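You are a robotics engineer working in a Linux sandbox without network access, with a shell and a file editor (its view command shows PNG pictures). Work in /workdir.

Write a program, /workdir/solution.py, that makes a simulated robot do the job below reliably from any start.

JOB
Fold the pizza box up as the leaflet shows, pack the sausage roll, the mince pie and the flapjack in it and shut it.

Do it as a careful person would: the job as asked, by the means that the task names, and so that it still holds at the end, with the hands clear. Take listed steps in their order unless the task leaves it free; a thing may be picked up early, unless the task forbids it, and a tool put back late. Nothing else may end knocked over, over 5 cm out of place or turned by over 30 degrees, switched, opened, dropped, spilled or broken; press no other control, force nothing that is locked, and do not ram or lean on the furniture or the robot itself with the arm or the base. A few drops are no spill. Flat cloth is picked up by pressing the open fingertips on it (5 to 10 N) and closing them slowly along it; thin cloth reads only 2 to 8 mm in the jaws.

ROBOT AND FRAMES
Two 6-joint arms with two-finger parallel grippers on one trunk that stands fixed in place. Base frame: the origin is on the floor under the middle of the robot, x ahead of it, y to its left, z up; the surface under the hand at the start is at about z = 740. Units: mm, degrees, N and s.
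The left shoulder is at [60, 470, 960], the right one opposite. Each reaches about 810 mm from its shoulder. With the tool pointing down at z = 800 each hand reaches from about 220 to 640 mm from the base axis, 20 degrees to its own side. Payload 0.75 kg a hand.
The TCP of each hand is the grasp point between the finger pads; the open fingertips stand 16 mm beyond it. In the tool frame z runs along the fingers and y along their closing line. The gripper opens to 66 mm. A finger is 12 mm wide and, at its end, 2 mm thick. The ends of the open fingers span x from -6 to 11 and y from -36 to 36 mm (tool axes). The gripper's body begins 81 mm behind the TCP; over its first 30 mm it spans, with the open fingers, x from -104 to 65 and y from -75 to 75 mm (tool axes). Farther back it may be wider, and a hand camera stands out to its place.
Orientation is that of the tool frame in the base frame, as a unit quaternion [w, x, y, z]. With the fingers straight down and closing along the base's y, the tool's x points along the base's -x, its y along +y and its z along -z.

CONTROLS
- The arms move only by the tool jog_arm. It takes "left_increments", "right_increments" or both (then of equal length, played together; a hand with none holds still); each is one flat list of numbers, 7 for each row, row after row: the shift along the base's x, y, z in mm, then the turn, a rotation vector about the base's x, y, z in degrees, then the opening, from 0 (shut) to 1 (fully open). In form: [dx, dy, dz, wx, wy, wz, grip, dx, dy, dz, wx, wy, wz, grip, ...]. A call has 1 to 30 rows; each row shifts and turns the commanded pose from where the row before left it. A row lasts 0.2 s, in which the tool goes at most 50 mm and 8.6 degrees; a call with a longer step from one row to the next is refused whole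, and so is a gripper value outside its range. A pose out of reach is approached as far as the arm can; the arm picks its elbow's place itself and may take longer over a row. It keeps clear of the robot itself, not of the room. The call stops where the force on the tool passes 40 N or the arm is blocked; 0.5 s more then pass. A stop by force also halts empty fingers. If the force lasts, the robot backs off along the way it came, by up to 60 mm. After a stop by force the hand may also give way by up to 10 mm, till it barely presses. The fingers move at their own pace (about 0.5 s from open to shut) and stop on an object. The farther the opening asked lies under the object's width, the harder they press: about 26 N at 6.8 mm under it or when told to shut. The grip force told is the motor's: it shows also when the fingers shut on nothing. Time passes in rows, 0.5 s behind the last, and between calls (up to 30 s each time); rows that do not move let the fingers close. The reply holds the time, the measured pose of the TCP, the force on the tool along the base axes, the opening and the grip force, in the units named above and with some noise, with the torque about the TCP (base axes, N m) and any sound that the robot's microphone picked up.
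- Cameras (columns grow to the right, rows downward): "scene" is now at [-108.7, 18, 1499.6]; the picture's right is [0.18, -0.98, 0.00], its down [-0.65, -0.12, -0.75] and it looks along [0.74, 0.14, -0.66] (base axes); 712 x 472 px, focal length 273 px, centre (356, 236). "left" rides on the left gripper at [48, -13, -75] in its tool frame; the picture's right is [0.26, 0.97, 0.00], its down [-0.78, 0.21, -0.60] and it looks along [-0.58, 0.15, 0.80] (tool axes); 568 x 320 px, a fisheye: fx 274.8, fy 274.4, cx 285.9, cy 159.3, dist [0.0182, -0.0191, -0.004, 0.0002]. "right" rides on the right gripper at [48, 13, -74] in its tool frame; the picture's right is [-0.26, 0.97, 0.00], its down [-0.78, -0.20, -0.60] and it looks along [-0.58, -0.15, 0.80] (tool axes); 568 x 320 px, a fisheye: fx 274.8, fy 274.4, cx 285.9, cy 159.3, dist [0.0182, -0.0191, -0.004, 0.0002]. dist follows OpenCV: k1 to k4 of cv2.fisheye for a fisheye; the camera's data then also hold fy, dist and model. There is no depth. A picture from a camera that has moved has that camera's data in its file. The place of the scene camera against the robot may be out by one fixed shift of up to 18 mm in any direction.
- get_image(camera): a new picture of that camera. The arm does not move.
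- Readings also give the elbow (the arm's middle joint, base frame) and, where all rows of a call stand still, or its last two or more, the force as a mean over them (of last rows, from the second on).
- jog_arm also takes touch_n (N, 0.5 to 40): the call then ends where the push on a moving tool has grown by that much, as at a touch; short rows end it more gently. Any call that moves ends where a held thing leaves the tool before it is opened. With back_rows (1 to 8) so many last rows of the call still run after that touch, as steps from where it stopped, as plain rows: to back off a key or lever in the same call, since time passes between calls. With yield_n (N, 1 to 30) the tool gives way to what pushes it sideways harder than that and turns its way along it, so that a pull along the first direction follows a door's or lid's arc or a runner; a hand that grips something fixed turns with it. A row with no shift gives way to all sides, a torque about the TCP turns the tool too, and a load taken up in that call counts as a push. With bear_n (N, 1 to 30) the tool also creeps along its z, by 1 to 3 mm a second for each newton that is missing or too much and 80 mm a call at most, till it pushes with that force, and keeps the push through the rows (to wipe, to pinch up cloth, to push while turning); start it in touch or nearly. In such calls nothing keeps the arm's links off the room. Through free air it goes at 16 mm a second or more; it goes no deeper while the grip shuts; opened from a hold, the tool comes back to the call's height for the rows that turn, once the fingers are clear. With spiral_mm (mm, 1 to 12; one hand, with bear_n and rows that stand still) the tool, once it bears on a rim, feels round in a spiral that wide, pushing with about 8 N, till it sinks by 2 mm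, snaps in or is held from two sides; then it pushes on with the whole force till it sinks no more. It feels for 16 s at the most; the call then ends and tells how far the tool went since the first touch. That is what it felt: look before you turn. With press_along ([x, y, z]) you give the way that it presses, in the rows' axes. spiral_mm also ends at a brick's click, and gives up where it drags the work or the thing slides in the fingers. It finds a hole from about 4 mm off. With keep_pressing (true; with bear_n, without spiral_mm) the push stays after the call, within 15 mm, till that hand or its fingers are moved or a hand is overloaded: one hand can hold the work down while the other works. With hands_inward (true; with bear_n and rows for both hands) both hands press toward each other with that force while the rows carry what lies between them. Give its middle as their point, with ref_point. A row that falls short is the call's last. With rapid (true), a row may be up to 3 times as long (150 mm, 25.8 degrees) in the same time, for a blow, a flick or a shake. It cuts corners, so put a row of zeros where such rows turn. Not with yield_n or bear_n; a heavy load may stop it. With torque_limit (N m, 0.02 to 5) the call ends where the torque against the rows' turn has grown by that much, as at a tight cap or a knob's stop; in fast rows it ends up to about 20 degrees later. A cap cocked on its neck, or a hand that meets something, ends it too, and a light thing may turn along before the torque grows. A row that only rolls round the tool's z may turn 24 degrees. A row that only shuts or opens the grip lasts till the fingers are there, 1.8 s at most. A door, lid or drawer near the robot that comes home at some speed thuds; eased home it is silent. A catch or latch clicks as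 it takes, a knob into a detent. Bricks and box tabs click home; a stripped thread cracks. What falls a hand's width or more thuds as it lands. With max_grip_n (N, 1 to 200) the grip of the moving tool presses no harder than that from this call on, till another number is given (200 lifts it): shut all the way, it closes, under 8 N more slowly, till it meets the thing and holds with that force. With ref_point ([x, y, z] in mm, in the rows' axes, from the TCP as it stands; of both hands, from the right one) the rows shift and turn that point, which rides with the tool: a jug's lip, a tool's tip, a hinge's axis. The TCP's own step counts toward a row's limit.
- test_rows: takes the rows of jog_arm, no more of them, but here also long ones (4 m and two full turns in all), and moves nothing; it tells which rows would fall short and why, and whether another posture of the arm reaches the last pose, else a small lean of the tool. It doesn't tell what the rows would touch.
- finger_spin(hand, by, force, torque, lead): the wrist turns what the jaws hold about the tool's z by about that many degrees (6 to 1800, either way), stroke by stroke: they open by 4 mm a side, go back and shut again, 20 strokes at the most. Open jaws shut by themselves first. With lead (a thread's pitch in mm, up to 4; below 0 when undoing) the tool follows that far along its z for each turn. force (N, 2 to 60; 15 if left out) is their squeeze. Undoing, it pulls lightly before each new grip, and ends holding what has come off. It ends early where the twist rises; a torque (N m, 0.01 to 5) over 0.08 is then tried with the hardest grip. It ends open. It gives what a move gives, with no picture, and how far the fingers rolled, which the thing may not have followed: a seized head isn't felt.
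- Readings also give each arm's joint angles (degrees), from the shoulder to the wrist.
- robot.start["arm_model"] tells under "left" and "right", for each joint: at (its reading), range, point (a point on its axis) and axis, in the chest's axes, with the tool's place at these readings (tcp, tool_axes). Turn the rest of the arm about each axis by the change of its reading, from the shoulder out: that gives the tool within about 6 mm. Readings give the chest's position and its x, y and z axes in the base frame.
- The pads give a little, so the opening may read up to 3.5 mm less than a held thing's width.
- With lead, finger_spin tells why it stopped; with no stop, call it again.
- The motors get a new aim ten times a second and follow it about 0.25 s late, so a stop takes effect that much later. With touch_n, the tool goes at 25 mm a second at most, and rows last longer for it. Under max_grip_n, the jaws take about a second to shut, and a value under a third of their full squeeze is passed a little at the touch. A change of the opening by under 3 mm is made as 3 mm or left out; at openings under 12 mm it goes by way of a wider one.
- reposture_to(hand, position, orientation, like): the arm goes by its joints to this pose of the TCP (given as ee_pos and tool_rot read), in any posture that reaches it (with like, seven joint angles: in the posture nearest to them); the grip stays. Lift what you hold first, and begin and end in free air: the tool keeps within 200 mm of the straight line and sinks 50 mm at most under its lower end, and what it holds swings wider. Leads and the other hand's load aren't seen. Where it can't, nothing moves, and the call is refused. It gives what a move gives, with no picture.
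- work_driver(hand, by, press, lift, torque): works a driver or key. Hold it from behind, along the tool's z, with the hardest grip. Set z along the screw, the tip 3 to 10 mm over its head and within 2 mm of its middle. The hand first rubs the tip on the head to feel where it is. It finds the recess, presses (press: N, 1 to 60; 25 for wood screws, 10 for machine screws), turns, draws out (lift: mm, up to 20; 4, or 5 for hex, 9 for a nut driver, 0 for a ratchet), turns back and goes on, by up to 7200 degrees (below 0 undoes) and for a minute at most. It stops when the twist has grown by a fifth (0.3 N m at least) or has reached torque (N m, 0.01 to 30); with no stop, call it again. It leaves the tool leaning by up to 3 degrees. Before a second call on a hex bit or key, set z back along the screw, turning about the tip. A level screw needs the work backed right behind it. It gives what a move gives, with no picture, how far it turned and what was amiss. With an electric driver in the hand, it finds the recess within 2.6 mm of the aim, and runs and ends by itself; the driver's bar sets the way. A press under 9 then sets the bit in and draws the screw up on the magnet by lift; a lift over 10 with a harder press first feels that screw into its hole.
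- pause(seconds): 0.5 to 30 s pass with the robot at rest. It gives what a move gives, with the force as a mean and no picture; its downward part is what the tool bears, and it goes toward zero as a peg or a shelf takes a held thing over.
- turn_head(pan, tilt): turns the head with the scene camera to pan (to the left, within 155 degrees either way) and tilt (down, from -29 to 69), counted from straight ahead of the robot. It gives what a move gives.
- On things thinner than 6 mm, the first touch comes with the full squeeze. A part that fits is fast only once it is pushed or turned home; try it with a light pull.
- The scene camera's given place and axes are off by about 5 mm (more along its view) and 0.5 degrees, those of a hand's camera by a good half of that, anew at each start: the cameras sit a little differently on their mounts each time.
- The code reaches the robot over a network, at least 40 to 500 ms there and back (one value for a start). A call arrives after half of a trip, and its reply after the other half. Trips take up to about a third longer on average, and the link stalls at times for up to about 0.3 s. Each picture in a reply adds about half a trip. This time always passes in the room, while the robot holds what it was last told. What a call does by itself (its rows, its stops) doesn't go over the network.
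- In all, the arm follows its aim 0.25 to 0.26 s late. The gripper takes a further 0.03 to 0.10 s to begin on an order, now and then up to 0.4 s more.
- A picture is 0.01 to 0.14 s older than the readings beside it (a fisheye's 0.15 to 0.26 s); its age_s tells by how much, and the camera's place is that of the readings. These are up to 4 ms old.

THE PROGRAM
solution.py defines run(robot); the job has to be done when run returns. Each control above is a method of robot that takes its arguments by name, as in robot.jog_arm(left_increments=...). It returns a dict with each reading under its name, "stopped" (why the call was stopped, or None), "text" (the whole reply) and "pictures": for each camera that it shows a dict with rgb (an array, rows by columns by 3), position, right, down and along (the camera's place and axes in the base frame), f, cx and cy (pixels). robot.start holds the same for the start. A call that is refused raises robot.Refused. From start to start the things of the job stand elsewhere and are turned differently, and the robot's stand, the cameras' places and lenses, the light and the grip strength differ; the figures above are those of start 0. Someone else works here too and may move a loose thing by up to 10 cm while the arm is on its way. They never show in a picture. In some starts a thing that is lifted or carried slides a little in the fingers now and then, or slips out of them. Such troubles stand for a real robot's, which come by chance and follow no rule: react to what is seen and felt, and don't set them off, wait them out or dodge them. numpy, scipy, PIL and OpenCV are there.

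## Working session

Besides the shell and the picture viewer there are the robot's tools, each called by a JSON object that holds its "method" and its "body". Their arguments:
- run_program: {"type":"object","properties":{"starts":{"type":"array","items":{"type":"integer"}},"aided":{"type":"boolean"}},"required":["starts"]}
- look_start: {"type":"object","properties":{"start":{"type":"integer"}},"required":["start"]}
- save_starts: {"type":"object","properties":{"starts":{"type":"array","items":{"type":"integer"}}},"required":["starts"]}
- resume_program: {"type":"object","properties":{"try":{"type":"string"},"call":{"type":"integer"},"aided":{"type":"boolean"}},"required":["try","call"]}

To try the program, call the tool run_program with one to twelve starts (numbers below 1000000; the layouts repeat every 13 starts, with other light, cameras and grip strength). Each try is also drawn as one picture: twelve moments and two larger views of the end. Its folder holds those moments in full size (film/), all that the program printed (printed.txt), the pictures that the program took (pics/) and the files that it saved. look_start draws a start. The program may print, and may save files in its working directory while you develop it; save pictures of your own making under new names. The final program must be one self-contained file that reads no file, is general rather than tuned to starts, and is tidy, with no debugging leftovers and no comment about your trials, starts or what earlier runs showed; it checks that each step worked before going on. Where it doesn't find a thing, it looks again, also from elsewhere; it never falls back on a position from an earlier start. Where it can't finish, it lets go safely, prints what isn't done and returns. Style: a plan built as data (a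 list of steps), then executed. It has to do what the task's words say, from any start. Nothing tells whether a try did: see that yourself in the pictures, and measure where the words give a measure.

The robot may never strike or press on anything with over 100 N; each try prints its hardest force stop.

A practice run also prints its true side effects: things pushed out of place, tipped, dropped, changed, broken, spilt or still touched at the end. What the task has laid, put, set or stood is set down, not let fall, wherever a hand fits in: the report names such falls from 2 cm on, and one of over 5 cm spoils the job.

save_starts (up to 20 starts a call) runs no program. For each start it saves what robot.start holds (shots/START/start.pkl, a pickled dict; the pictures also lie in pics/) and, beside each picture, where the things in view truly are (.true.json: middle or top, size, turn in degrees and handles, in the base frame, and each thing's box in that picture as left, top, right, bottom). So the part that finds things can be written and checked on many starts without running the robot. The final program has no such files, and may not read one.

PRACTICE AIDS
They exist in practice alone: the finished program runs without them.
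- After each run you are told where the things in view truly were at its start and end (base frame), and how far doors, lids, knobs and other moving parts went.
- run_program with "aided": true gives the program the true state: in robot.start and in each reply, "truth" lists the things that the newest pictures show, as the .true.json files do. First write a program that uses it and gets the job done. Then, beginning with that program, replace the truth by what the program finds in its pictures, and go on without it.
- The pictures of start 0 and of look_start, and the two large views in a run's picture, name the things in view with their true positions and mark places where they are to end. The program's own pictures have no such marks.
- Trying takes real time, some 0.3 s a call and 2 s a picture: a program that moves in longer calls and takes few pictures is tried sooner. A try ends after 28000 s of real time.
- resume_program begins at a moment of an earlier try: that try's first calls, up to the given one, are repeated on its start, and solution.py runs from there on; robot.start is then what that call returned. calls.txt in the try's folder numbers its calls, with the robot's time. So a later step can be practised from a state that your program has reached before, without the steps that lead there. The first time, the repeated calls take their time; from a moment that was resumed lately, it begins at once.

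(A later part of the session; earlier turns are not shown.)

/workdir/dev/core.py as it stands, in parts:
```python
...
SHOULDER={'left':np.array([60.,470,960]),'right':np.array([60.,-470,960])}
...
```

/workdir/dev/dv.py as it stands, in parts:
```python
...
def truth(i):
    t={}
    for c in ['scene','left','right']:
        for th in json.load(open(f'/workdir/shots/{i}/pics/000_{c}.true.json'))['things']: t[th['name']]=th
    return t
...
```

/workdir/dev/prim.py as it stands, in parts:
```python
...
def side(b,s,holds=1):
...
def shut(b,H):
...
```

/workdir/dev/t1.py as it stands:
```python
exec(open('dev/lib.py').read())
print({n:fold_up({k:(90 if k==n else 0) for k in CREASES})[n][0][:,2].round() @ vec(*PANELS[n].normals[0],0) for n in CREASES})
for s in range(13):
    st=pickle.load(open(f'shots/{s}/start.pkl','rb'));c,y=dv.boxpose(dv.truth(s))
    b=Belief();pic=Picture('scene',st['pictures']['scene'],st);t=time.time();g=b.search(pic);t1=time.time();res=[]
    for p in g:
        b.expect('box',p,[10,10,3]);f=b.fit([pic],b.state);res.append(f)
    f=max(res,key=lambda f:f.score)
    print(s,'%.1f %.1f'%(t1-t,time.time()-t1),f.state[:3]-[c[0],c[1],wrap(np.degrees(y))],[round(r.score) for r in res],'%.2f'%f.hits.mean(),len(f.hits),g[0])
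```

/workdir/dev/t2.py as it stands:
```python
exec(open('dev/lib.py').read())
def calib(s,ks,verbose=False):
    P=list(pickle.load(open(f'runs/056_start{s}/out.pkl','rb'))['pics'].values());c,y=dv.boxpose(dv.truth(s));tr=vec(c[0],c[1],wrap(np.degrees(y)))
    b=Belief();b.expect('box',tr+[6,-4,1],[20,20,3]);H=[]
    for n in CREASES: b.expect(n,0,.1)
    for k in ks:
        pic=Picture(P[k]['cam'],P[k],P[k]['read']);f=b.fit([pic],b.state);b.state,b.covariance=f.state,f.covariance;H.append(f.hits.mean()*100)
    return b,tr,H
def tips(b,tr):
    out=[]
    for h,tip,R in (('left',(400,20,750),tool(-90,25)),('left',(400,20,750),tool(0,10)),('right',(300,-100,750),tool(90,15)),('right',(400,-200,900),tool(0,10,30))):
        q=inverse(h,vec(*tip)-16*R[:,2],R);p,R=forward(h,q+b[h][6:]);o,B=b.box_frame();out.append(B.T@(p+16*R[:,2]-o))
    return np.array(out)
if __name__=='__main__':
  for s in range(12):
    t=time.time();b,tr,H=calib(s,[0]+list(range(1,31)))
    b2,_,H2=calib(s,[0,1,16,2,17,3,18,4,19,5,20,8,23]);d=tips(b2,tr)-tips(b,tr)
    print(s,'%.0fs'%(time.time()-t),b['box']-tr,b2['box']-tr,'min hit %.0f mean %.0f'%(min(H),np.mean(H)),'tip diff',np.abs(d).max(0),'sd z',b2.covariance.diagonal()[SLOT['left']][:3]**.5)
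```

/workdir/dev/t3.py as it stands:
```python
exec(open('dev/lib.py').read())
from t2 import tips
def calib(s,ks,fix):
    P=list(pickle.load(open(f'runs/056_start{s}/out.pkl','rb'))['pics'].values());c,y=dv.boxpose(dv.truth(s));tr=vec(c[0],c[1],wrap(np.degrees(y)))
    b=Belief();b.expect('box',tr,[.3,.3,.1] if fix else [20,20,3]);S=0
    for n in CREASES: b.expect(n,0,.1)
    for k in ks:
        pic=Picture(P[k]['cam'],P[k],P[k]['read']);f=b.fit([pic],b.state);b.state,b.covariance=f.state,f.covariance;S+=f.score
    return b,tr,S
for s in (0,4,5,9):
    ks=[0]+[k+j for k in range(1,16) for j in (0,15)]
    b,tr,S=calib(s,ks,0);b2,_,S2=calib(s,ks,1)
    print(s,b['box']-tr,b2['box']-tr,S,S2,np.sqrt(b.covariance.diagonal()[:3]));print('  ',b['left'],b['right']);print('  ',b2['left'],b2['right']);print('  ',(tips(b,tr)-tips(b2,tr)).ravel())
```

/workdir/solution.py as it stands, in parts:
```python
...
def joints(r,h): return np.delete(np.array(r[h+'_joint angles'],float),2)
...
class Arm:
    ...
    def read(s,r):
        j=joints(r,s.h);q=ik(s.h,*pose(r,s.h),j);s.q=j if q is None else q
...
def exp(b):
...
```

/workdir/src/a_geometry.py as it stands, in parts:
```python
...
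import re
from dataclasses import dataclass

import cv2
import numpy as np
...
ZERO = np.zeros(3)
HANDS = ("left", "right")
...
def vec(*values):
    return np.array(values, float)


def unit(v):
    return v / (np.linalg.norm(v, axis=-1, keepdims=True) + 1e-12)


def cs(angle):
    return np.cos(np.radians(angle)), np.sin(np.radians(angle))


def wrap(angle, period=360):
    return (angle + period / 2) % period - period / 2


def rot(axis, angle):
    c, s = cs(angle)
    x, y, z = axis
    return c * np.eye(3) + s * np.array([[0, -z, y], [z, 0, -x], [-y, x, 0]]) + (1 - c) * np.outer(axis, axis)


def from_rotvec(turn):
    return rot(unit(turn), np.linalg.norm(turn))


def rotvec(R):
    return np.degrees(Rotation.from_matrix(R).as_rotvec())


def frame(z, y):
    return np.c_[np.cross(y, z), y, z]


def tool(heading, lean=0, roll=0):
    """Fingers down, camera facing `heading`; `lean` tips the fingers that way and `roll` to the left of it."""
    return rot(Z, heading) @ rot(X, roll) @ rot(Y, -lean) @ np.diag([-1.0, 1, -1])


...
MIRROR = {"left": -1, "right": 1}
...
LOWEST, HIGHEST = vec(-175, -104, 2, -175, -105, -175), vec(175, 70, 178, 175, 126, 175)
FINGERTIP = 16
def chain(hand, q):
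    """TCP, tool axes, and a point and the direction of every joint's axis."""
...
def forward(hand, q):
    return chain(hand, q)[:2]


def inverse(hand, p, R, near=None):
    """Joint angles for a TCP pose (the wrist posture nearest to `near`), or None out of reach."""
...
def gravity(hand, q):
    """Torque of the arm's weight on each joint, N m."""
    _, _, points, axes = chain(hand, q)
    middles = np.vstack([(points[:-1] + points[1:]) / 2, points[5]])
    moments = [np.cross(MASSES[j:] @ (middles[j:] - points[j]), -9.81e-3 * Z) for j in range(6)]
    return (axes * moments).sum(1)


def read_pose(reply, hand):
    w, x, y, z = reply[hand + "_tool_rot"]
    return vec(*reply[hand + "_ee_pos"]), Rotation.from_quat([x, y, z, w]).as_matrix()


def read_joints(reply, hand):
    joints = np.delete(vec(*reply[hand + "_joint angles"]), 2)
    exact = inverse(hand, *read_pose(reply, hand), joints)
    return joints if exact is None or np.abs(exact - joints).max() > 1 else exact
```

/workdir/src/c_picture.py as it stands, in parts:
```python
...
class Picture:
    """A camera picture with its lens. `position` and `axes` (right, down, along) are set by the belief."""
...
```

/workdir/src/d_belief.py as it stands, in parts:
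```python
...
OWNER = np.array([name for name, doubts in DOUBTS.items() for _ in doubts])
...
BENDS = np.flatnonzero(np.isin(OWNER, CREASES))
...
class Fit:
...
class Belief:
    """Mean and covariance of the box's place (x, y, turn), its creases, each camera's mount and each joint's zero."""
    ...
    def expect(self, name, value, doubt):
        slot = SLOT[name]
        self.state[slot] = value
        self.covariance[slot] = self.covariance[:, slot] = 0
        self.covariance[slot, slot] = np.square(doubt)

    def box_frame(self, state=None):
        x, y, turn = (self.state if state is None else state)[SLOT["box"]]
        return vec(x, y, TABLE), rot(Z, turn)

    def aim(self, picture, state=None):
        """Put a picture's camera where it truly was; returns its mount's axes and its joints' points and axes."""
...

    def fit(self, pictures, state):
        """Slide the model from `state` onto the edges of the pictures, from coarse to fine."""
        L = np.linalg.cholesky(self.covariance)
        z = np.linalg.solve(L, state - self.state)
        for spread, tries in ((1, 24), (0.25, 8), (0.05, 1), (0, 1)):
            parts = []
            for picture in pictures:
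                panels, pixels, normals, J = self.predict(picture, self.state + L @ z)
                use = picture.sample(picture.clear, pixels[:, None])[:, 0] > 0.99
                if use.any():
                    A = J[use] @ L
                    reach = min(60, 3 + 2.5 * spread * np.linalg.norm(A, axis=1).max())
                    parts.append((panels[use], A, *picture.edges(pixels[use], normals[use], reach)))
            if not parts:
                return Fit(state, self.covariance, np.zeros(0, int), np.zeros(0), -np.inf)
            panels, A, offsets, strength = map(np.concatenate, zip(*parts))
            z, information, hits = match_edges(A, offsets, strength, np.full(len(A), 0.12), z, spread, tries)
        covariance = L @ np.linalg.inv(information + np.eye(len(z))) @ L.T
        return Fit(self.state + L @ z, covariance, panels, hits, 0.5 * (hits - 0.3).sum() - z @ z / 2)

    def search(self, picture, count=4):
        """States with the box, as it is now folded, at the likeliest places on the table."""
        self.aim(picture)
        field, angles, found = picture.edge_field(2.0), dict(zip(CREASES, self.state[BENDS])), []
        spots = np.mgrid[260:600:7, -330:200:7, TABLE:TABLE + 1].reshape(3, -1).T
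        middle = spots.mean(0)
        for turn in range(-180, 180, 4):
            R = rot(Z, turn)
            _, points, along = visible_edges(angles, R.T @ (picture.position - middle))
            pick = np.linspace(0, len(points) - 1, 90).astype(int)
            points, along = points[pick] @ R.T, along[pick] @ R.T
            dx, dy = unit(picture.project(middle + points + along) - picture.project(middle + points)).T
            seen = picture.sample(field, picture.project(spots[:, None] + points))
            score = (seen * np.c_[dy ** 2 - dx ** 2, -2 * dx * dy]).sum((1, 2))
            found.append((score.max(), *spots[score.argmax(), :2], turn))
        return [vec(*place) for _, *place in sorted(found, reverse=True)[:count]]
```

```bash
cd /workdir; python - <<'E'
s=open('src/d_belief.py').read()
s=s.replace('''    def fit(self, pictures, state):
        """Slide the model from `state` onto the edges of the pictures, from coarse to fine."""
        L = np.linalg.cholesky(self.covariance)
        z = np.linalg.solve(L, state - self.state)
''','''    def fit(self, pictures):
        """Slide the model onto the edges of the pictures, from coarse to fine."""
        L, z = np.linalg.cholesky(self.covariance), np.zeros(len(OWNER))
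''').replace("return Fit(state, self","return Fit(self.state.copy(), self")
s=s.replace('''    def search(self''','''    def update(self, pictures, guesses):
        """Try each combination of guesses (name: values and their doubt) and take the best fit, if it is a good one."""
        fits = []
        for values in product(*(values for values, _ in guesses.values())):
            for name, value in zip(guesses, values):
                self.expect(name, value, guesses[name][1])
            fits.append(self.fit(pictures))
        best = max(fits, key=lambda fit: fit.score)
        good = len(best.hits) > 100 and best.hits.mean() > 0.5
        if good:
            self.state, self.covariance = best.state, best.covariance
        return good

    def search(self''')
s=s.replace('"""States with the box, as it is now folded, at the likeliest places on the table."""','"""The likeliest places on the table for the box as it is now folded."""')
open('src/d_belief.py','w').write(s)
s=open('src/a_geometry.py').read()
s=s.replace("from dataclasses import dataclass\n","from dataclasses import dataclass\nfrom itertools import product\n")
open('src/a_geometry.py','w').write(s)
E
sed -i 's/b.fit(\[pic\],b.state)/b.fit([pic])/' dev/t1.py dev/t2.py dev/t3.py
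cat > src/e_rig.py <<'E'
# ---------------------------------------------------------------- moving and looking

OPEN = 66
SAG = vec(0, 0.17, 0.16, 0, 0, 0)
FRICTION, LOAD_FRICTION = vec(0.17, 0, 0, 0.17, 0.2, 0.15), vec(0, 0.12, 0.12, 0, 0, 0)
GIVE = vec(0.7, 0.19, 0.2, 0.7, 0.6, 0.7)


class Trouble(Exception):
    """A move or a look went wrong."""


@dataclass
class To:
    """A waypoint: the middle between the fingertips, the tool's axes, the opening and the push on what is touched.

    What is left out stays as it was. The way there takes at least `rows` rows.
    """
    tip: np.ndarray = None
    R: np.ndarray = None
    width: float = None
    push: np.ndarray = None
    rows: int = 1


def wait(rows=2):
    return To(rows=rows)


class Arm:
    """Turns true fingertip poses into commands, allowing for the joints' zero errors, sag, friction and give."""

    def __init__(self, hand, belief, reply):
        self.hand, self.belief = hand, belief
        self.width = reply[hand + "_width"]
        self.restart(reply)

    def restart(self, reply):
        self.commanded, self.joints, self.way = read_pose(reply, self.hand), read_joints(reply, self.hand), np.zeros(6)
        self.tip, self.R = self.measured(reply)
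        self.push = ZERO

    def measured(self, reply):
        p, R = forward(self.hand, read_joints(reply, self.hand) + self.belief[self.hand][6:])
        return p + FINGERTIP * R[:, 2], R

    def solve(self, tip, R):
        """The joint readings at which the fingertips truly are at this pose, or None."""
        q = inverse(self.hand, tip - FINGERTIP * R[:, 2], R, self.joints)
        q = None if q is None else q - self.belief[self.hand][6:]
        return q if q is not None and (LOWEST < q).all() and (q < HIGHEST).all() else None

    def command(self, tip, R, push):
        q = self.solve(tip, R)
        if q is None:
            raise Trouble(f"out of the {self.hand} arm's reach")
        turning = np.abs(q - self.joints) > 0.08
        self.way = np.where(turning, np.sign(q - self.joints), self.way)
        self.joints = np.where(turning, q, self.joints)
        self.tip, self.R, self.push = tip, R, push
        _, _, points, axes = chain(self.hand, q)
        weight = gravity(self.hand, q)
        lag = SAG * weight - self.way * (FRICTION + LOAD_FRICTION * np.abs(weight))
        return q - lag + GIVE * (np.cross(axes, tip - points) @ push) / 1000

    def rows(self, path, origin, axes, step):
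        """Split waypoints, given in the frame (origin, axes), into rows of (tip, R, push, width) in the base frame."""
        rows = [(self.tip, self.R, self.push, self.width)]
        for to in path if isinstance(path, list) else [path]:
            tip, R, push, width = rows[-1]
            shift = ZERO if to.tip is None else origin + axes @ to.tip - tip
            turn = ZERO if to.R is None else rotvec(axes @ to.R @ R.T)
            more = ZERO if to.push is None else axes @ to.push - push
            wider = 0 if to.width is None else to.width - width
            length = np.linalg.norm(shift) + 3 * np.linalg.norm(more)
            count = int(np.ceil(max(to.rows, length / step, np.linalg.norm(turn) / 6)))
            rows += [(tip + k * shift, from_rotvec(k * turn) @ R, push + k * more, width + k * wider)
                     for k in np.arange(1, count + 1) / count]
        return rows[1:]

    def increment(self, tip, R, push, width):
        p, R = forward(self.hand, self.command(tip, R, push))
        shift, turn = p - self.commanded[0], rotvec(R @ self.commanded[1].T)
        shift, turn = unit(shift) * min(np.linalg.norm(shift), 49), unit(turn) * min(np.linalg.norm(turn), 8.5)
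        self.commanded, self.width = (self.commanded[0] + shift, from_rotvec(turn) @ self.commanded[1]), width
        return [float(value) for value in (*shift, *turn, np.clip(width / OPEN, 0, 1))]


class Rig:
    """The robot, moved in the box's frame, and the belief that its pictures keep up to date."""

    def __init__(self, robot):
        self.robot, self.reply, self.belief = robot, robot.start, Belief()
        self.arms = {hand: Arm(hand, self.belief, self.reply) for hand in HANDS}
        self.clicks = 0

    def call(self, control, **arguments):
        try:
            reply = getattr(self.robot, control)(**arguments)
        except self.robot.Refused as refusal:
            raise Trouble(str(refusal)) from refusal
        if "left_ee_pos" in reply:
            self.reply = reply
        self.clicks += str(reply.get("heard")).count("click")
        return reply

    def width(self, hand):
        return self.reply[hand + "_width"]

    def pose(self, hand):
        origin, axes = self.belief.box_frame()
        tip, R = self.arms[hand].measured(self.reply)
        return axes.T @ (tip - origin), axes.T @ R

    def local(self, tip, R):
        """A pose of the base frame in the box's frame."""
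        origin, axes = self.belief.box_frame()
        return axes.T @ (tip - origin), axes.T @ R

    def reaches(self, hand, to):
        origin, axes = self.belief.box_frame()
        return self.arms[hand].solve(origin + axes @ to.tip, axes @ to.R) is not None

    def move(self, step=30, grip=None, **paths):
        """Play the hands' waypoints together. `grip` limits the squeeze from this move on."""
        rows = {hand: self.arms[hand].rows(path, *self.belief.box_frame(), step) for hand, path in paths.items()}
        count, done = max(map(len, rows.values())), 0
        options = {} if grip is None else {"max_grip_n": grip}
        while done < count:
            batch = range(done, min(count, done + 30))
            increments = {f"{hand}_increments": [value for i in batch
                                                 for value in self.arms[hand].increment(*own[min(i, len(own) - 1)])]
                          for hand, own in rows.items()}
            reply = self.call("jog_arm", **increments, **options)
            stop, done = reply["stopped"] or "", batch.stop
            if "left the tool" in stop:
                done = batch.start + int(re.search(r"row (\d+)", stop)[1]) - 1
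                for hand in rows:
                    self.arms[hand].commanded = read_pose(reply, hand)
            elif stop or "out of reach" in reply["text"]:
                raise Trouble(stop or "a pose is out of reach")

    def travel(self, hand, to):
        """Go through free air by the joints."""
        arm, (origin, axes) = self.arms[hand], self.belief.box_frame()
        q = arm.command(origin + axes @ to.tip, axes @ to.R, ZERO)
        arm.commanded = p, R = forward(hand, q)
        x, y, z, w = Rotation.from_matrix(R).as_quat().tolist()
        reply = self.call("reposture_to", hand=hand, position=p.tolist(), orientation=[w, x, y, z],
                          like=np.insert(q, 2, 0).tolist())
        if reply["stopped"]:
            raise Trouble(reply["stopped"])
        if to.width not in (None, arm.width):
            self.move(**{hand: To(width=to.width, rows=2)})

    def land(self, hand, tip, R, width, force):
        """Come down on a spot from above and press on it."""
        self.travel(hand, To(tip + 80 * Z, R, width))
        self.move(**{hand: [To(tip + 30 * Z), To(tip + 8 * Z, rows=2), To(tip, rows=2), To(push=-force * Z, rows=2)]})

    def lift(self, hand, height=100):
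        """Stop pressing and draw the fingers up and back."""
        tip, R = self.local(self.arms[hand].tip, self.arms[hand].R)
        self.move(**{hand: [To(push=ZERO, rows=2), To(tip + height * Z - 30 * R[:, 2])]})

    def hold(self, seconds):
        """Let time pass: a crease that is held bent keeps more of its bend."""
        while seconds > 0:
            self.call("pause", seconds=min(seconds, 30))
            seconds -= 30

    def picture(self, camera):
        picture = Picture(camera, self.call("get_image", camera=camera)["pictures"][camera], self.reply)
        self.belief.aim(picture)
        return picture

    def pictures(self, views):
        """Take the hands to those of their views that they reach, and pictures from there and from the head."""
        hands = [hand for hand, to in views.items() if to is None or self.reaches(hand, to)]
        for hand in hands:
            if views[hand] is not None:
                self.travel(hand, views[hand])
        self.hold(0.6)
        return [self.picture(camera) for camera in (*hands, "scene")]

    def look(self, views, changed=None, shift=6):
        """Measure the box anew. `changed` gives the range of angles for each crease that may have been bent."""
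        belief = self.belief
        for name in CREASES:
            belief.expect(name, belief[name], 3 if belief[name] > 3 else 0.5)
        guesses = {name: (np.linspace(low, high, 1 + int((high - low + 15) / 20)), 8)
                   for name, (low, high) in (changed or {}).items()}
        places = [belief["box"].copy()]
        for doubt in (shift, 15, 15):
            pictures = self.pictures(views)
            if belief.update(pictures, {"box": (places, vec(doubt, doubt, doubt / 3)), **guesses}):
                return
            self.locate(pictures[-1], guesses)
            places = [belief["box"].copy(), *places]
        raise Trouble("the box is not seen")

    def locate(self, scene, guesses):
        """Find the box anywhere on the table."""
        places = self.belief.search(scene)
        return self.belief.update([scene], {"box": (places, vec(10, 10, 3)), **guesses})
E
cat > src/f_tray.py <<'E'
# ---------------------------------------------------------------- finding and placing the blank

SIDES = {"near": -1, "far": 1}
TRAY_SPOT = vec(397, -57, 0)
OVER_TRAY = {"left": To(vec(0, 190, 160), tool(-90, 10), OPEN), "right": To(vec(0, -160, 160), tool(90, 10), OPEN)}


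def swing(out, angle):
    """Direction and inner normal of a panel that lay flat toward `out` and is raised by `angle`."""
    c, s = cs(angle)
    return out * c + Z * s, Z * c - out * s


def finger(spot, R, toward, width=OPEN, push=ZERO, rows=1):
    """The waypoint that puts the finger on the side `toward` at `spot`."""
    return To(spot - np.sign(R[:, 1] @ toward) * width / 2 * R[:, 1], R, width, push, rows)


def corner(R):
    """How far the lower corner of a leaning fingertip lies under its middle."""
    return 6 * abs(R[2, 0]) * Z


def park(rig, hand):
    rig.travel(hand, To(*rig.local(vec(250, -440 * MIRROR[hand], 950), tool(0)), OPEN))


def find_blank(rig):
    for hand in HANDS:
        park(rig, hand)
    rig.call("turn_head", pan=0, tilt=54)
    rig.hold(0.6)
    if rig.locate(rig.picture("scene"), {}):
        turn = rig.belief["box"][2]
        for heading, tip in ((10, vec(-70, -80, 190)), (70, vec(-20, -190, 150))):
            rig.look({"right": To(tip, tool(heading - turn / 2, 5), OPEN)}, shift=15)


def offset(rig, spot):
    """How far the box is from a spot: shift in its own frame, and turn."""
    x, y, turn = spot - rig.belief["box"]
    return rig.belief.box_frame()[1].T @ vec(x, y, 0), wrap(turn)


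def is_at(rig, spot):
    shift, turn = offset(rig, spot)
    return np.linalg.norm(shift) < 9 and abs(turn) < 3


def slid(rig, spot, tip, R, count=10):
    """Waypoints for a hand at (tip, R) that take the box along to a spot."""
    shift, turn = offset(rig, spot)
    return [To(k * shift + rot(Z, k * turn) @ tip, rot(Z, k * turn) @ R) for k in np.arange(1, count + 1) / count]


def drag_blank(rig, spot):
    shift, turn = offset(rig, spot)
    tip, R = vec(0, -50, CARD + 2), tool(60 + turn / 2, 20)
    rig.land("right", tip, R, 56, 14)
    rig.move(right=[To(push=5 * unit(shift) - 14 * Z, rows=2), *slid(rig, spot, tip, R), wait()], step=15)
    rig.lift("right")
    rig.belief.expect("box", spot, 10)
    rig.look(OVER_TRAY, shift=15)


def calibrate(rig):
    """Look at the flat blank from many postures, which tells each joint's zero and each camera's mount."""
    for across, along, height, heading, lean, roll in ((-60, 170, 180, 0, 0, 0), (-110, 260, 120, 30, 15, 0),
                                                       (-40, 220, 130, 0, 10, 25), (-60, 160, 70, 10, 5, -10),
                                                       (-70, 270, 110, 90, 25, -10), (50, 270, 110, 90, 25, 15)):
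        rig.look({hand: To(vec(across, -30 - s * along, height), tool(s * heading, lean, s * roll), OPEN)
                  for hand, s in MIRROR.items()}, shift=3)
    rig.look(OVER_TRAY)


# ---------------------------------------------------------------- leaflet 2 to 5: sides, front ears, front wall

def press_base(rig, hand, x, y):
    rig.land(hand, vec(x, y, 6), tool(-80, 40) if hand == "left" else tool(80, 35), 20, 20)


def prise_side(rig):
    """Squeeze the near side's edge toward a finger on the base until its crease buckles, and roll it up."""
    level = tool(90, 10)
    middle = vec(-98.4, -45, 2.5) + corner(level)

    def inner_share():
        force, torque = vec(*rig.reply["right_force"]), vec(*rig.reply["right_ft_torque"])
        axes = rig.belief.box_frame()[1]
        torque = torque - np.cross(FINGERTIP / 1000 * axes @ level[:, 2], force)
        return -torque @ axes[:, 1] / (OPEN / 2000 * max(force[2], 10))

    roll = -4.5
    rig.land("right", middle, rot(Y, roll) @ level, OPEN, 22)
    while inner_share() < 0.6 and roll < 1:
        roll += 0.7
        rig.move(right=To(R=rot(Y, roll) @ level))
    R = rot(Y, roll) @ level
    rig.move(right=[To(middle + 3 * X, width=40, push=-24 * Z), wait(4)], grip=16)
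    pivot, half = middle + OPEN / 2 * X, rig.width("right") / 2
    rig.move(right=[To(pivot - half * rot(Y, a) @ X, rot(Y, a) @ R) for a in range(5, 36, 5)])
    rig.move(right=[To(width=OPEN, push=-8 * Z, rows=2), To(push=ZERO, rows=2), To(middle + vec(-10, 0, 60), R)],
             grip=200)
    rig.look(OVER_TRAY, {"near side": (0, 20)}, shift=12)


def tip_over(rig, name, hinge, out, pin, angle):
    """Pin a flat panel down beside its crease and tip the rest of the box up by the near side."""
    grip, R, axis = vec(-82, -45, 20), tool(90, 15 + 15 * out[1]), np.cross(out, Z)
    hinge = hinge + CARD / 2 * Z
    rig.travel("right", To(grip + 70 * Z, R, 44))
    rig.move(right=To(grip, rows=3))
    rig.land("left", pin, tool(-70, 30), 4, 22)
    rig.move(right=[To(width=0), wait(3)])

    def tipped(a, pull):
        turn = rot(axis, -a)
        return To(hinge + turn @ (grip - hinge), turn @ R, push=pull * turn @ Z)

    rig.move(right=[tipped(a, min(3, a / 5)) for a in range(5, angle + 1, 5)]
             + [tipped(a, 0) for a in range(angle - 5, -1, -5)] + [To(width=44), wait(), To(grip + 80 * Z)])
    rig.lift("left")
    rig.look(OVER_TRAY, {name: (0, 20)})


def tip_far_side(rig):
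    tip_over(rig, "far side", 81.4 * X, X, vec(81, 55, 5), 50)


def tip_front(rig):
    tip_over(rig, "front", 86.6 * Y, Y, vec(0, 84, 5), 40)


def fold_side(rig, side):
    """Slip a finger under a side's raised edge, bend it far past upright and hold it there."""
    s, name = SIDES[side], side + " side"
    out, R = s * X, tool(90, 20 + 5 * s, 18 * s)
    hinge, start = vec(81.4 * s, -45, 0), max(rig.belief[name] - 10, 17)

    def flat(radius, height):
        return finger(hinge + radius * out + height * Z + corner(R), R, out, rows=2)

    def arc(angle, force=0.0, radius=30):
        along, inward = swing(out, angle)
        return finger(hinge + 1.5 * Z + radius * along - 2 * inward, R, out, push=force * inward)

    def play(angles, forces, left=(), right=()):
        rig.move(right=[*map(arc, angles, forces), *right],
                 left=[*(To(push=0.8 * f * cs(a)[1] * out - 20 * Z) for a, f in zip(angles, forces)), *left])

    press_base(rig, "left", -20 * s, 55)
    rig.travel("right", To(flat(54, 70).tip, R, OPEN))
    rig.move(right=[flat(54, 20), flat(54, 4), flat(54, 3), flat(44, 4), flat(31, 5)])
    up, down = np.linspace(start, 150, 20), np.arange(140, 50, -10)
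    play(up, np.interp(up, (10, 45), (0, 8)))
    rig.hold(60)
    play(down, np.interp(down, (87, 150), (0, 7)), right=[arc(55, radius=40), arc(75, radius=110)])
    rig.lift("left")
    for ear in ("front", "back"):
        rig.belief.expect(f"{side} {ear} ear", -8, 8)
    rig.look(OVER_TRAY, {name: (30, 90)})


def fold_ear(rig, side, end):
    """Sweep an ear inward, far past square, with one finger and hold it there."""
    s, e = SIDES[side], 1 if end == "front" else -1
    hand, other = HANDS[::e]
    R, inward, out = tool(-90 * e, 28.5 + 3.5 * s, -12 * s * e), -s * X, e * Y
    hinge, radius = vec(82.5 * s, 83.2 * e, 0), 40 + 2 * e

    def at(across, along, height=10, push=ZERO, rows=1):
        return finger(hinge + across * inward + along * out + height * Z, R, -inward, 40, push, rows)

    def arc(angle, force=0):
        c, sn = cs(angle)
        behind = 2 + 5 * abs(sn)
        return at(radius * sn - behind * c, radius * c + behind * sn, push=force * (c * inward - sn * out))

    if end == "front":
        press_base(rig, other, 0, -45)
    else:
        rig.land(other, vec(-35 * s, 25, 5), tool(-90, 12), 44, 22)
    rig.travel(hand, at(-28, radius + 10, 75))
    rig.move(**{hand: [wait(), at(-28, radius, rows=3), *(arc(a, 2) for a in range(-10, 111, 10)), arc(130, 3)]},
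             step=20)
    rig.hold(30)
    path = [*map(arc, range(110, 69, -10)), at(35, 45), at(35, 55, 62)]
    if end == "front":
        path += [at(-25, -25, 62), at(-25, -25, 30), at(-8, -25, 30), at(2, -25, 30, 1.5 * inward), wait(),
                 at(-15, -25, 30), at(-15, -25, 70)]
    rig.move(**{hand: path}, step=20)
    rig.lift(other, 80)
    rig.look(OVER_TRAY, {f"{side} {end} ear": (10, 90)})


def raise_front(rig):
    """Slip a finger under the front wall's raised end and bend it upright."""
    R, hinge = tool(0, 10, -18), vec(0, 86.6, 1.5)

    def arc(angle, radius=80, force=0.0):
        along, inward = swing(Y, angle)
        return finger(hinge + radius * along - 2 * inward, R, Y, push=force * inward)

    press_base(rig, "right", 0, -30)
    rig.travel("left", To(arc(0, 110).tip + 70 * Z, R, OPEN))
    rig.move(left=[arc(4, 110), wait(), arc(6, 84), *(arc(a, force=min(3, a / 15)) for a in range(10, 96, 5))])
    rig.move(left=[*map(arc, (80, 65, 50, 40)), arc(40, 110), arc(60, 135)])
    rig.lift("right")
    rig.look(OVER_TRAY, {"front": (10, 50)})


def lock_front(rig):
    """Roll the wall top and the inner wall over the ears and squeeze until the tabs click into their slots."""
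    front, rolled = rig.belief["front"], rig.belief["top"] + rig.belief["inner"]

    def behind(front, rolled, roll, width, force=0.0, back=0):
        crease = vec(0, 86.6, 1.5) + 45.1 * swing(Y, front)[0] + 6.6 * swing(Y, front + 0.6 * rolled)[0]
        along, inward = swing(Y, front + rolled)
        spot = crease + (28 * along - 2.5 * inward if front + rolled >= 96 else 43 * along + vec(0, 5, -15))
        return finger(spot - back * inward, tool(0, 10, roll), -Y, width, force * inward)

    press_base(rig, "right", 0, -30)
    first = behind(front, rolled, -25, 50, back=20)
    rig.travel("left", To(first.tip + 50 * Z, first.R, 50))
    rig.move(left=[first, *(behind(a, rolled, -25, 50, 2.5) for a in np.linspace(front, 90, 9))])
    rig.move(left=[behind(90, a, -25, 50 - a / 22, min(7, 3 + a / 8)) for a in np.arange(rolled, 95, 9)]
             + [behind(90, 100, -20, 44, 7), behind(90, 110, -12, 42, 7), behind(90, 120, -5, 38, 7)])
    rig.move(left=[To(behind(90, 130, 0, 36).tip, tool(0, 10), 36, -8 * Z), To(vec(0, 76, 18), width=30, rows=3),
                   To(vec(0, 78, 14), width=26, push=-5 * Z, rows=3)])
    rig.clicks = 0
    rig.move(left=[To(vec(0, 80, 12), width=0, push=ZERO, rows=4), wait(12)])
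    for roll in (-8, -15, 0, 8, 0):
        if rig.clicks < 2:
            rig.move(left=To(R=tool(0, 10, roll), rows=4))
    rig.move(left=[To(R=tool(0, 10)), To(width=44), wait(), To(vec(0, 85, 110))])
    rig.lift("right")
    locked = {"front": 89, "top": 81, "inner": 98, **{f"{side} {part}": 90 for side in SIDES
                                                      for part in ("side", "front ear")}}
    if rig.clicks >= 2:
        for name, angle in locked.items():
            rig.belief.expect(name, angle, 1)
        rig.look(OVER_TRAY)
    else:
        rig.look(OVER_TRAY, {"front": (45, 55), "top": (30, 50), "inner": (10, 30)})
E
cat > src/y_plan.py <<'E'
# ---------------------------------------------------------------- the plan

@dataclass
class Step:
    name: str
    act: callable
    done: callable
    args: tuple = ()
    tries: int = 3


def bent(name, angle):
    return lambda rig: rig.belief[name] >= angle


def placed(spot):
    return lambda rig: is_at(rig, spot)


def calibrated(doubt, *hands):
    return lambda rig: max(rig.belief.doubt(hand) for hand in hands) < doubt


PLAN = [
    Step("find the blank", find_blank, calibrated(2.2, "right")),
    Step("slide the blank into reach", drag_blank, placed(TRAY_SPOT), (TRAY_SPOT,), 4),
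    Step("calibrate the arms on it", calibrate, calibrated(0.7, *HANDS)),
    Step("prise the near side up", prise_side, bent("near side", 10), tries=5),
    Step("fold the near side", fold_side, bent("near side", 78), ("near",)),
    Step("start the far side's crease", tip_far_side, bent("far side", 10)),
    Step("fold the far side", fold_side, bent("far side", 74), ("far",)),
    Step("fold the near front ear in", fold_ear, bent("near front ear", 62), ("near", "front")),
    Step("fold the far front ear in", fold_ear, bent("far front ear", 62), ("far", "front")),
    Step("start the front wall's crease", tip_front, bent("front", 6)),
    Step("fold the front wall up", raise_front, bent("front", 30)),
    Step("roll the inner wall over the ears and lock it", lock_front, bent("inner", 85)),
]


def let_go(rig):
    """Open the fingers and take both hands straight up."""
    for hand, arm in rig.arms.items():
        tip, R = rig.pose(hand)
        arm.restart(rig.reply)
        try:
            rig.move(**{hand: [To(width=min(OPEN, rig.width(hand) + 20), rows=3), wait(),
                               To(tip + max(20, 130 - tip[2]) * Z)]}, grip=200)
        except Trouble as trouble:
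            print(f"The {hand} hand did not get clear: {trouble}")


def carry_out(rig, step):
    for _ in range(step.tries):
        if step.done(rig):
            return True
        try:
            step.act(rig, *step.args)
        except Trouble as trouble:
            print(f"{step.name}: {trouble}")
            let_go(rig)
    return step.done(rig)


def run(robot):
    rig = Rig(robot)
    for number, step in enumerate(PLAN):
        if not carry_out(rig, step):
            let_go(rig)
            print("Not done:", "; ".join(step.name for step in PLAN[number:]))
            return
    print("Done: the box is folded, packed and shut.")
E
cat > dev/hook.py <<'E'

# ======== dev only
import pickle,sys,io,base64,copy,traceback
np.set_printoptions(precision=1,suppress=True,linewidth=200)
TN={'front':'front wall','top':'wall top','inner':'inner wall','back':'back wall','lid':'lid','flap':'lid flap','near side':'right side','far side':'left side','near front ear':'right front ear','far front ear':'left front ear','near back ear':'right back ear','far back ear':'left back ear','near wing':'right lid wing','far wing':'left lid wing'}
AB={n:''.join(w[0] for w in n.split()) if ' ' in n else n[:2] for n in TN}
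class D: n=0;truth={};log=[];looks=[];snaps={};moves=[];pics=[];fresh=set();prev={};heard=''
def L(*a): D.log.append(' '.join(str(x) for x in a))
def tnow(n): return D.truth.get('pizza box '+TN[n],{}).get('now')
def tang(all=False):
    out=[]
    for n in TN:
        v=tnow(n)
        if v is not None and D.truth['pizza box '+TN[n]]['t']==D.tn and (abs(v-D.prev.get(n,0))>=2.5 or all and abs(v)>=2): out.append('%s=%.0f'%(AB[n],v));D.prev[n]=v
    return ' '.join(out)
def tbox():
    b=D.truth.get('pizza box')
    if not b: return vec(0,0,0,0)
    y=wrap(b['yaw']-180)
    for k in('front wall','back wall'):
        t=D.truth.get('pizza box '+k)
        if t and t['t']==b['t']: y+=wrap(np.degrees(np.arctan2(t['axis'][1],t['axis'][0]))-y,180)/2;break
    return vec(*b['centre'][:2],y,b.get('tilt',0))
D.tn=0;D.b0=vec(0,0,0,0);D.shift=None
_call,_move,_look,_update,_pic=Rig.call,Rig.move,Rig.look,Belief.update,Rig.picture
def where():
    f=sys._getframe(2);names=[]
    while f and f.f_code.co_name not in('carry_out','run','exp'):
        if f.f_code.co_name not in('move_','look_','call_','update_','<lambda>'): names.append(f.f_code.co_name)
        f=f.f_back
    return '<'.join(n[:9] for n in names[:2])
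def call_(s,c,**k):
    D.n+=1
    try: r=_call(s,c,**k)
    except Trouble as e: L('#%d REFUSED'%D.n,c,e);raise
    if 'truth' in r:
        D.tn=D.n
        for t in r['truth']: D.truth[t['name']]=dict(t,t=D.n)
    ex=[l for l in r['text'].split('\n') if l.strip() and not l.startswith(('t:','left_','right_','chest','head pan','left joints allow','right joints allow','stops so far','taken'))]
    if ex: L('  #%d'%D.n,' / '.join(ex)[:220])
    if c in('jog_arm','reposture_to','pause'): D.moves.append(dict(n=D.n,c=c,**{h:dict(q=read_joints(r,h),qa=a.joints.copy(),way=a.way.copy(),cmd=a.commanded,push=a.push,F=r[h+'_force']) for h,a in s.arms.items()}))
    if c=='pause' and k['seconds']>5: L('#%d held'%D.n,tang())
    return r
def move_(s,step=30,grip=None,**p):
    try: _move(s,step,grip,**p)
    finally:
        w=where();B=s.belief.box_frame()[1];d=tbox()-D.b0;a=tang()
        if not w.startswith(('travel','lift')):
          for h in p:
            t=s.pose(h)[0];arm=s.arms[h];i=lambda v:','.join('%.0f'%x for x in v)
            L('#%d'%D.n,w,h[0],'(%s) e(%s) F(%s) w%.1f'%(i(t),i(t-s.local(arm.tip,arm.R)[0]),i(B.T@vec(*s.reply[h+'_force'])),s.width(h)),'b(%s)'%i(d) if np.abs(d).max()>2.5 else '',a);a=''
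        elif a: L('#%d'%D.n,w,a)
def pic_(s,cam):
    p=_pic(s,cam);p.reply={k:v for k,v in s.reply.items() if k not in('pictures','truth','text')};p.n=D.n
    import cv2
    p.rec=dict(cam=cam,n=D.n,data={k:v for k,v in p.data.items() if k!='rgb'},png=cv2.imencode('.png',np.ascontiguousarray(p.data['rgb']))[1],reply=p.reply,state=s.belief.state.copy(),truth={k:v for k,v in D.truth.items() if v['t']==D.n});D.pics.append(p.rec);return p
def update_(s,pics,g):
    pre=(s.state.copy(),s.covariance.copy());fits=[];of=s.fit
    def fit(p): f=of(p);fits.append(f);return f
    s.fit=fit;ok=_update(s,pics,g);del s.fit;f=max(fits,key=lambda f:f.score)
    fresh={n:tnow(n) for n in TN if tnow(n) is not None and D.truth['pizza box '+TN[n]]['t']>=pics[0].n};tb=tbox();D.b0=tb
    D.looks.append(dict(n=D.n,pics=[p.n for p in pics],pre=pre,guesses=g,post=(f.state.copy(),f.covariance.copy()),ok=ok,truth=fresh,box=tb,where=where()))
    est=dict(zip(CREASES,f.state[BENDS]));d=f.state[:3]-tb[:3]
    L('#%d LOOK'%D.n,where(),'ok' if ok else 'BAD','%.0f%%/%d'%(f.hits.mean()*100 if len(f.hits) else 0,len(f.hits)),f.state[:3].round(),'d',d,' '.join('%s=%.0f/%s'%(AB[n],v,'%.0f'%fresh[n] if n in fresh else '?') for n,v in est.items() if n in g or abs(v-fresh.get(n,v))>4))
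    return ok
Rig.call,Rig.move,Belief.update,Rig.picture=call_,move_,update_,pic_
def snap(rig):
    D.snaps[D.n]=pickle.dumps(dict(state=rig.belief.state,cov=rig.belief.covariance,arms={h:{k:v for k,v in a.__dict__.items() if k!='belief'} for h,a in rig.arms.items()},extra={k:v for k,v in rig.__dict__.items() if k not in('robot','reply','belief','arms')},reply={k:v for k,v in rig.reply.items() if k not in('pictures','truth')},n=D.n,truth=D.truth))
def restore(rig,b):
    d=pickle.loads(base64.b64decode(b));rig.belief.state,rig.belief.covariance=d['state'],d['cov'];rig.__dict__.update(d['extra']);rig.reply=d['reply'];D.n=d['n'];D.truth=d['truth'];D.b0=tbox()
    for h,a in rig.arms.items(): a.__dict__.update(d['arms'][h])
_carry=carry_out
def carry_out(rig,step):
    n0=D.n;cnt=[0];act=step.act
    def counted(*a): cnt[0]+=1;return act(*a)
    L('== #%d %s t=%s'%(D.n,step.name,rig.reply.get('t')));snap(rig);step=copy.copy(step);step.act=counted
    ok=_carry(rig,step);D.sum.append('%s%s'%(cnt[0],'' if ok else 'X'));return ok
_run=run;D.sum=[];_print=print
def print(*a): L('PRINT',*a)
RESUME=None;FIRST=0;LAST=None
_init=Rig.__init__
def init_(s,robot):
    if RESUME: robot.start=dict(pickle.loads(base64.b64decode(RESUME))['reply'],**{k:v for k,v in robot.start.items() if k!='text'})
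    _init(s,robot);D.rig=s
    if RESUME: restore(s,RESUME)
Rig.__init__=init_
def run(robot):
    global PLAN
    PLAN=PLAN[FIRST:LAST]
    try:
        if 'exp' in globals(): exp(Rig(robot))
        else: _run(robot)
    except Exception: L(traceback.format_exc());_print('CRASH',traceback.format_exc()[-300:])
    finally:
        L('== #%d end t=%s'%(D.n,D.rig.reply.get('t')),tang(True));snap(D.rig);_print(' '.join(D.sum))
        open('log.txt','w').write('\n'.join(D.log)+'\n');pickle.dump(dict(looks=D.looks,snaps=D.snaps,moves=D.moves,pics=D.pics),open('out.pkl','wb'))
E
cat > dev/build.py <<'E'
"build.py final | build.py [first last] [run call] ; extra code from stdin if piped"
import sys,glob,pickle,base64,select
src='\n\n'.join(open(f).read().rstrip('\n')+'\n' for f in sorted(glob.glob('/workdir/src/[a-y]_*.py')))
a=sys.argv[1:]
if a[:1]!=['final']:
    src+=open('/workdir/dev/hook.py').read()
    if len(a)>=2: src+='FIRST=%s;LAST=%s\n'%(a[0],a[1])
    if len(a)>=4:
        d=pickle.load(open(glob.glob('/workdir/runs/%s*'%a[2])[0]+'/out.pkl','rb'));src+='RESUME=%r\n'%base64.b64encode(d['snaps'][int(a[3])])
    if a[-1:]==['-']: src+=sys.stdin.read()
open('/workdir/solution.py','w').write(src);compile(src,'s','exec')
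E
python dev/build.py 0 None; grep -n "lid wing" -m2 -o -r runs/055_start4/printed.txt shots/0/pics/000_scene.true.json | head; python -c "
import sys;sys.path.insert(0,'dev');import dv;print(list(dv.truth(0)))"
```

```text
shots/0/pics/000_scene.true.json:1:lid wing
['pizza box', 'sausage roll', 'pizza box inside', 'mince pie', 'flapjack', 'slate board', 'pizza box right side', 'pizza box right back ear', 'pizza box back wall', 'pizza box right front ear', 'pizza box right lid wing', 'pizza box front wall', 'pizza box inner wall', 'pizza box lid', 'pizza box left side', 'pizza box left back ear']
```

```bash
cd /workdir; cat > dev/dry2.py <<'E'
exec(open('/workdir/dev/lib.py').read())
class Fake:
    class Refused(Exception): pass
    def __init__(s):
        s.q={h:inverse(h,vec(350,-200*MIRROR[h],1000),tool(0)) for h in HANDS};s.p={h:forward(h,s.q[h]) for h in HANDS};s.w={h:66 for h in HANDS};s.t=0;s.start=s.rep();s.reset()
    def reset(s): s.st={h:[999,999,0,0,0] for h in HANDS}
    def rep(s):
        r=dict(stopped=None,text='',heard='click, click',t=s.t)
        for h in HANDS:
            p,R=s.p[h];x,y,z,w=Rotation.from_matrix(R).as_quat();r.update({h+'_ee_pos':p,h+'_tool_rot':[w,x,y,z],h+'_joint angles':np.insert(s.q[h],2,0),h+'_width':max(s.w[h],s.minw),h+'_force':[0,0,20],h+'_ft_torque':[0,-.3,0]})
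        return r
    minw=2
    def go(s,h,p,R,jump=False,like=None):
        q=inverse(h,p,R,s.q[h] if like is None else like)
        if q is None: print('   cmd unreachable',h,p);return
        st=s.st[h];m=np.minimum(q-LOWEST,HIGHEST-q)
        if m.min()<st[0]: st[0]=m.min();st[4]=m.argmin()+1
        st[1]=min(st[1],q[4]);st[3]=max(st[3],np.linalg.norm(p-199.75*R[:,2]-SHOULDER[h]))
        if not jump: st[2]=max(st[2],np.abs(q-s.q[h]).max())
        s.q[h]=q;s.p[h]=p,R
    def jog_arm(s,**k):
        for h in HANDS:
            rows=np.reshape(k.get(h+'_increments',[]),(-1,7));s.t+=len(rows)*.2
            for r in rows: s.go(h,s.p[h][0]+r[:3],from_rotvec(r[3:6])@s.p[h][1]);s.w[h]=r[6]*66
        return s.rep()
    def reposture_to(s,hand,position,orientation,like):
        w,x,y,z=orientation;s.go(hand,vec(*position),Rotation.from_quat([x,y,z,w]).as_matrix(),True,np.delete(like,2));s.t+=2;return s.rep()
    def pause(s,seconds): s.t+=seconds;return s.rep()
    def turn_head(s,**k): return s.rep()
def look(s,views,changed=None,shift=6):
    for h,to in views.items():
        if to is None: continue
        if s.reaches(h,to): s.travel(h,to)
        else: print('   view unreachable',h,to.tip)
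    for n,(lo,hi) in (changed or {}).items(): s.belief.expect(n,TYP.get(n,hi),1)
TYP={'back':44,'lid':13,'near wing':57,'far wing':57,'flap':57}
Rig.look=look;Rig.locate=lambda *a:True;Rig.picture=lambda *a:None
if __name__=='__main__':
    a=[float(x) for x in sys.argv[1:]];f=Fake();rig=Rig(f);rig.belief.expect('box',a[:3] or (430,-50,10),1)
    if 'dry_setup' in globals(): dry_setup(rig)
    for i,step in enumerate(PLAN):
        f.reset()
        try: step.act(rig,*step.args)
        except Trouble as e: print('   TROUBLE',e)
        print(i,step.name[:30].ljust(30),'t%.0f'%f.t,*['%s: lim %.0f(j%d) q5 %.0f step %.0f reach %.0f'%(h[0],v[0],v[4],*v[1:4]) for h,v in f.st.items() if v[0]<999])
E
python dev/dry2.py; python dev/dry2.py 407 -197 -52 | head -5
```

```text
0 find the blank                 t9 l: lim 42(j3) q5 73 step 0 reach 282 r: lim 42(j3) q5 63 step 0 reach 480
1 slide the blank into reach     t21 l: lim 48(j2) q5 63 step 0 reach 479 r: lim 28(j2) q5 22 step 4 reach 470
2 calibrate the arms on it       t49 l: lim 32(j2) q5 25 step 0 reach 510 r: lim 5(j4) q5 -73 step 0 reach 448
   TROUBLE out of the right arm's reach
3 prise the near side up         t49
4 fold the near side             t136 l: lim 21(j2) q5 24 step 6 reach 479 r: lim 40(j2) q5 14 step 6 reach 431
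5 start the far side's crease    t156 l: lim 14(j2) q5 33 step 5 reach 537 r: lim 13(j2) q5 32 step 12 reach 582
6 fold the far side              t243 l: lim 25(j2) q5 19 step 8 reach 479 r: lim 9(j2) q5 60 step 4 reach 576
7 fold the near front ear in     t295 l: lim 30(j2) q5 9 step 6 reach 479 r: lim 32(j2) q5 23 step 7 reach 431
8 fold the far front ear in      t346 l: lim 7(j2) q5 50 step 12 reach 585 r: lim 32(j2) q5 23 step 7 reach 431
9 start the front wall's crease  t365 l: lim 26(j2) q5 19 step 5 reach 479 r: lim 32(j2) q5 23 step 22 reach 527
10 fold the front wall up         t383 l: lim 32(j2) q5 24 step 7 reach 517 r: lim 31(j2) q5 23 step 7 reach 431
11 roll the inner wall over the e t408 l: lim 18(j2) q5 20 step 9 reach 546 r: lim 31(j2) q5 23 step 7 reach 431
0 find the blank                 t9 l: lim 42(j3) q5 73 step 0 reach 282 r: lim 41(j3) q5 53 step 0 reach 409
1 slide the blank into reach     t21 l: lim 48(j2) q5 63 step 0 reach 479 r: lim 32(j2) q5 9 step 17 reach 452
2 calibrate the arms on it       t49 l: lim 32(j2) q5 25 step 0 reach 510 r: lim 5(j4) q5 -73 step 0 reach 448
   TROUBLE out of the right arm's reach
3 prise the near side up         t49
```

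```bash
cd /workdir; python - <<'E'
s=open('src/e_rig.py').read()
s=s.replace("inverse(self.hand, tip - FINGERTIP * R[:, 2], R, self.joints)","inverse(self.hand, tip - FINGERTIP * R[:, 2], R)")
open('src/e_rig.py','w').write(s)
s=open('src/f_tray.py').read()
s=s.replace("(-70, 270, 110, 90, 25, -10)","(-50, 200, 110, 90, 15, -10)")
open('src/f_tray.py','w').write(s)
E
python dev/dry2.py; python dev/build.py 0 None
```

```text
0 find the blank                 t9 l: lim 42(j3) q5 73 step 0 reach 282 r: lim 42(j3) q5 63 step 0 reach 480
1 slide the blank into reach     t21 l: lim 48(j2) q5 63 step 0 reach 479 r: lim 28(j2) q5 22 step 4 reach 470
2 calibrate the arms on it       t49 l: lim 32(j2) q5 30 step 0 reach 510 r: lim 31(j3) q5 32 step 0 reach 448
3 prise the near side up         t63 l: lim 50(j2) q5 63 step 0 reach 476 r: lim 19(j2) q5 29 step 7 reach 507
4 fold the near side             t150 l: lim 21(j2) q5 24 step 6 reach 479 r: lim 40(j2) q5 14 step 6 reach 431
5 start the far side's crease    t170 l: lim 14(j2) q5 33 step 5 reach 537 r: lim 13(j2) q5 32 step 12 reach 582
6 fold the far side              t257 l: lim 25(j2) q5 19 step 8 reach 479 r: lim 9(j2) q5 60 step 4 reach 576
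7 fold the near front ear in     t308 l: lim 30(j2) q5 9 step 6 reach 479 r: lim 32(j2) q5 23 step 7 reach 431
8 fold the far front ear in      t360 l: lim 7(j2) q5 50 step 12 reach 585 r: lim 32(j2) q5 23 step 7 reach 431
9 start the front wall's crease  t379 l: lim 26(j2) q5 19 step 5 reach 479 r: lim 32(j2) q5 23 step 22 reach 527
10 fold the front wall up         t397 l: lim 32(j2) q5 24 step 7 reach 517 r: lim 31(j2) q5 23 step 7 reach 431
11 roll the inner wall over the e t421 l: lim 18(j2) q5 20 step 9 reach 546 r: lim 31(j2) q5 23 step 7 reach 431
```

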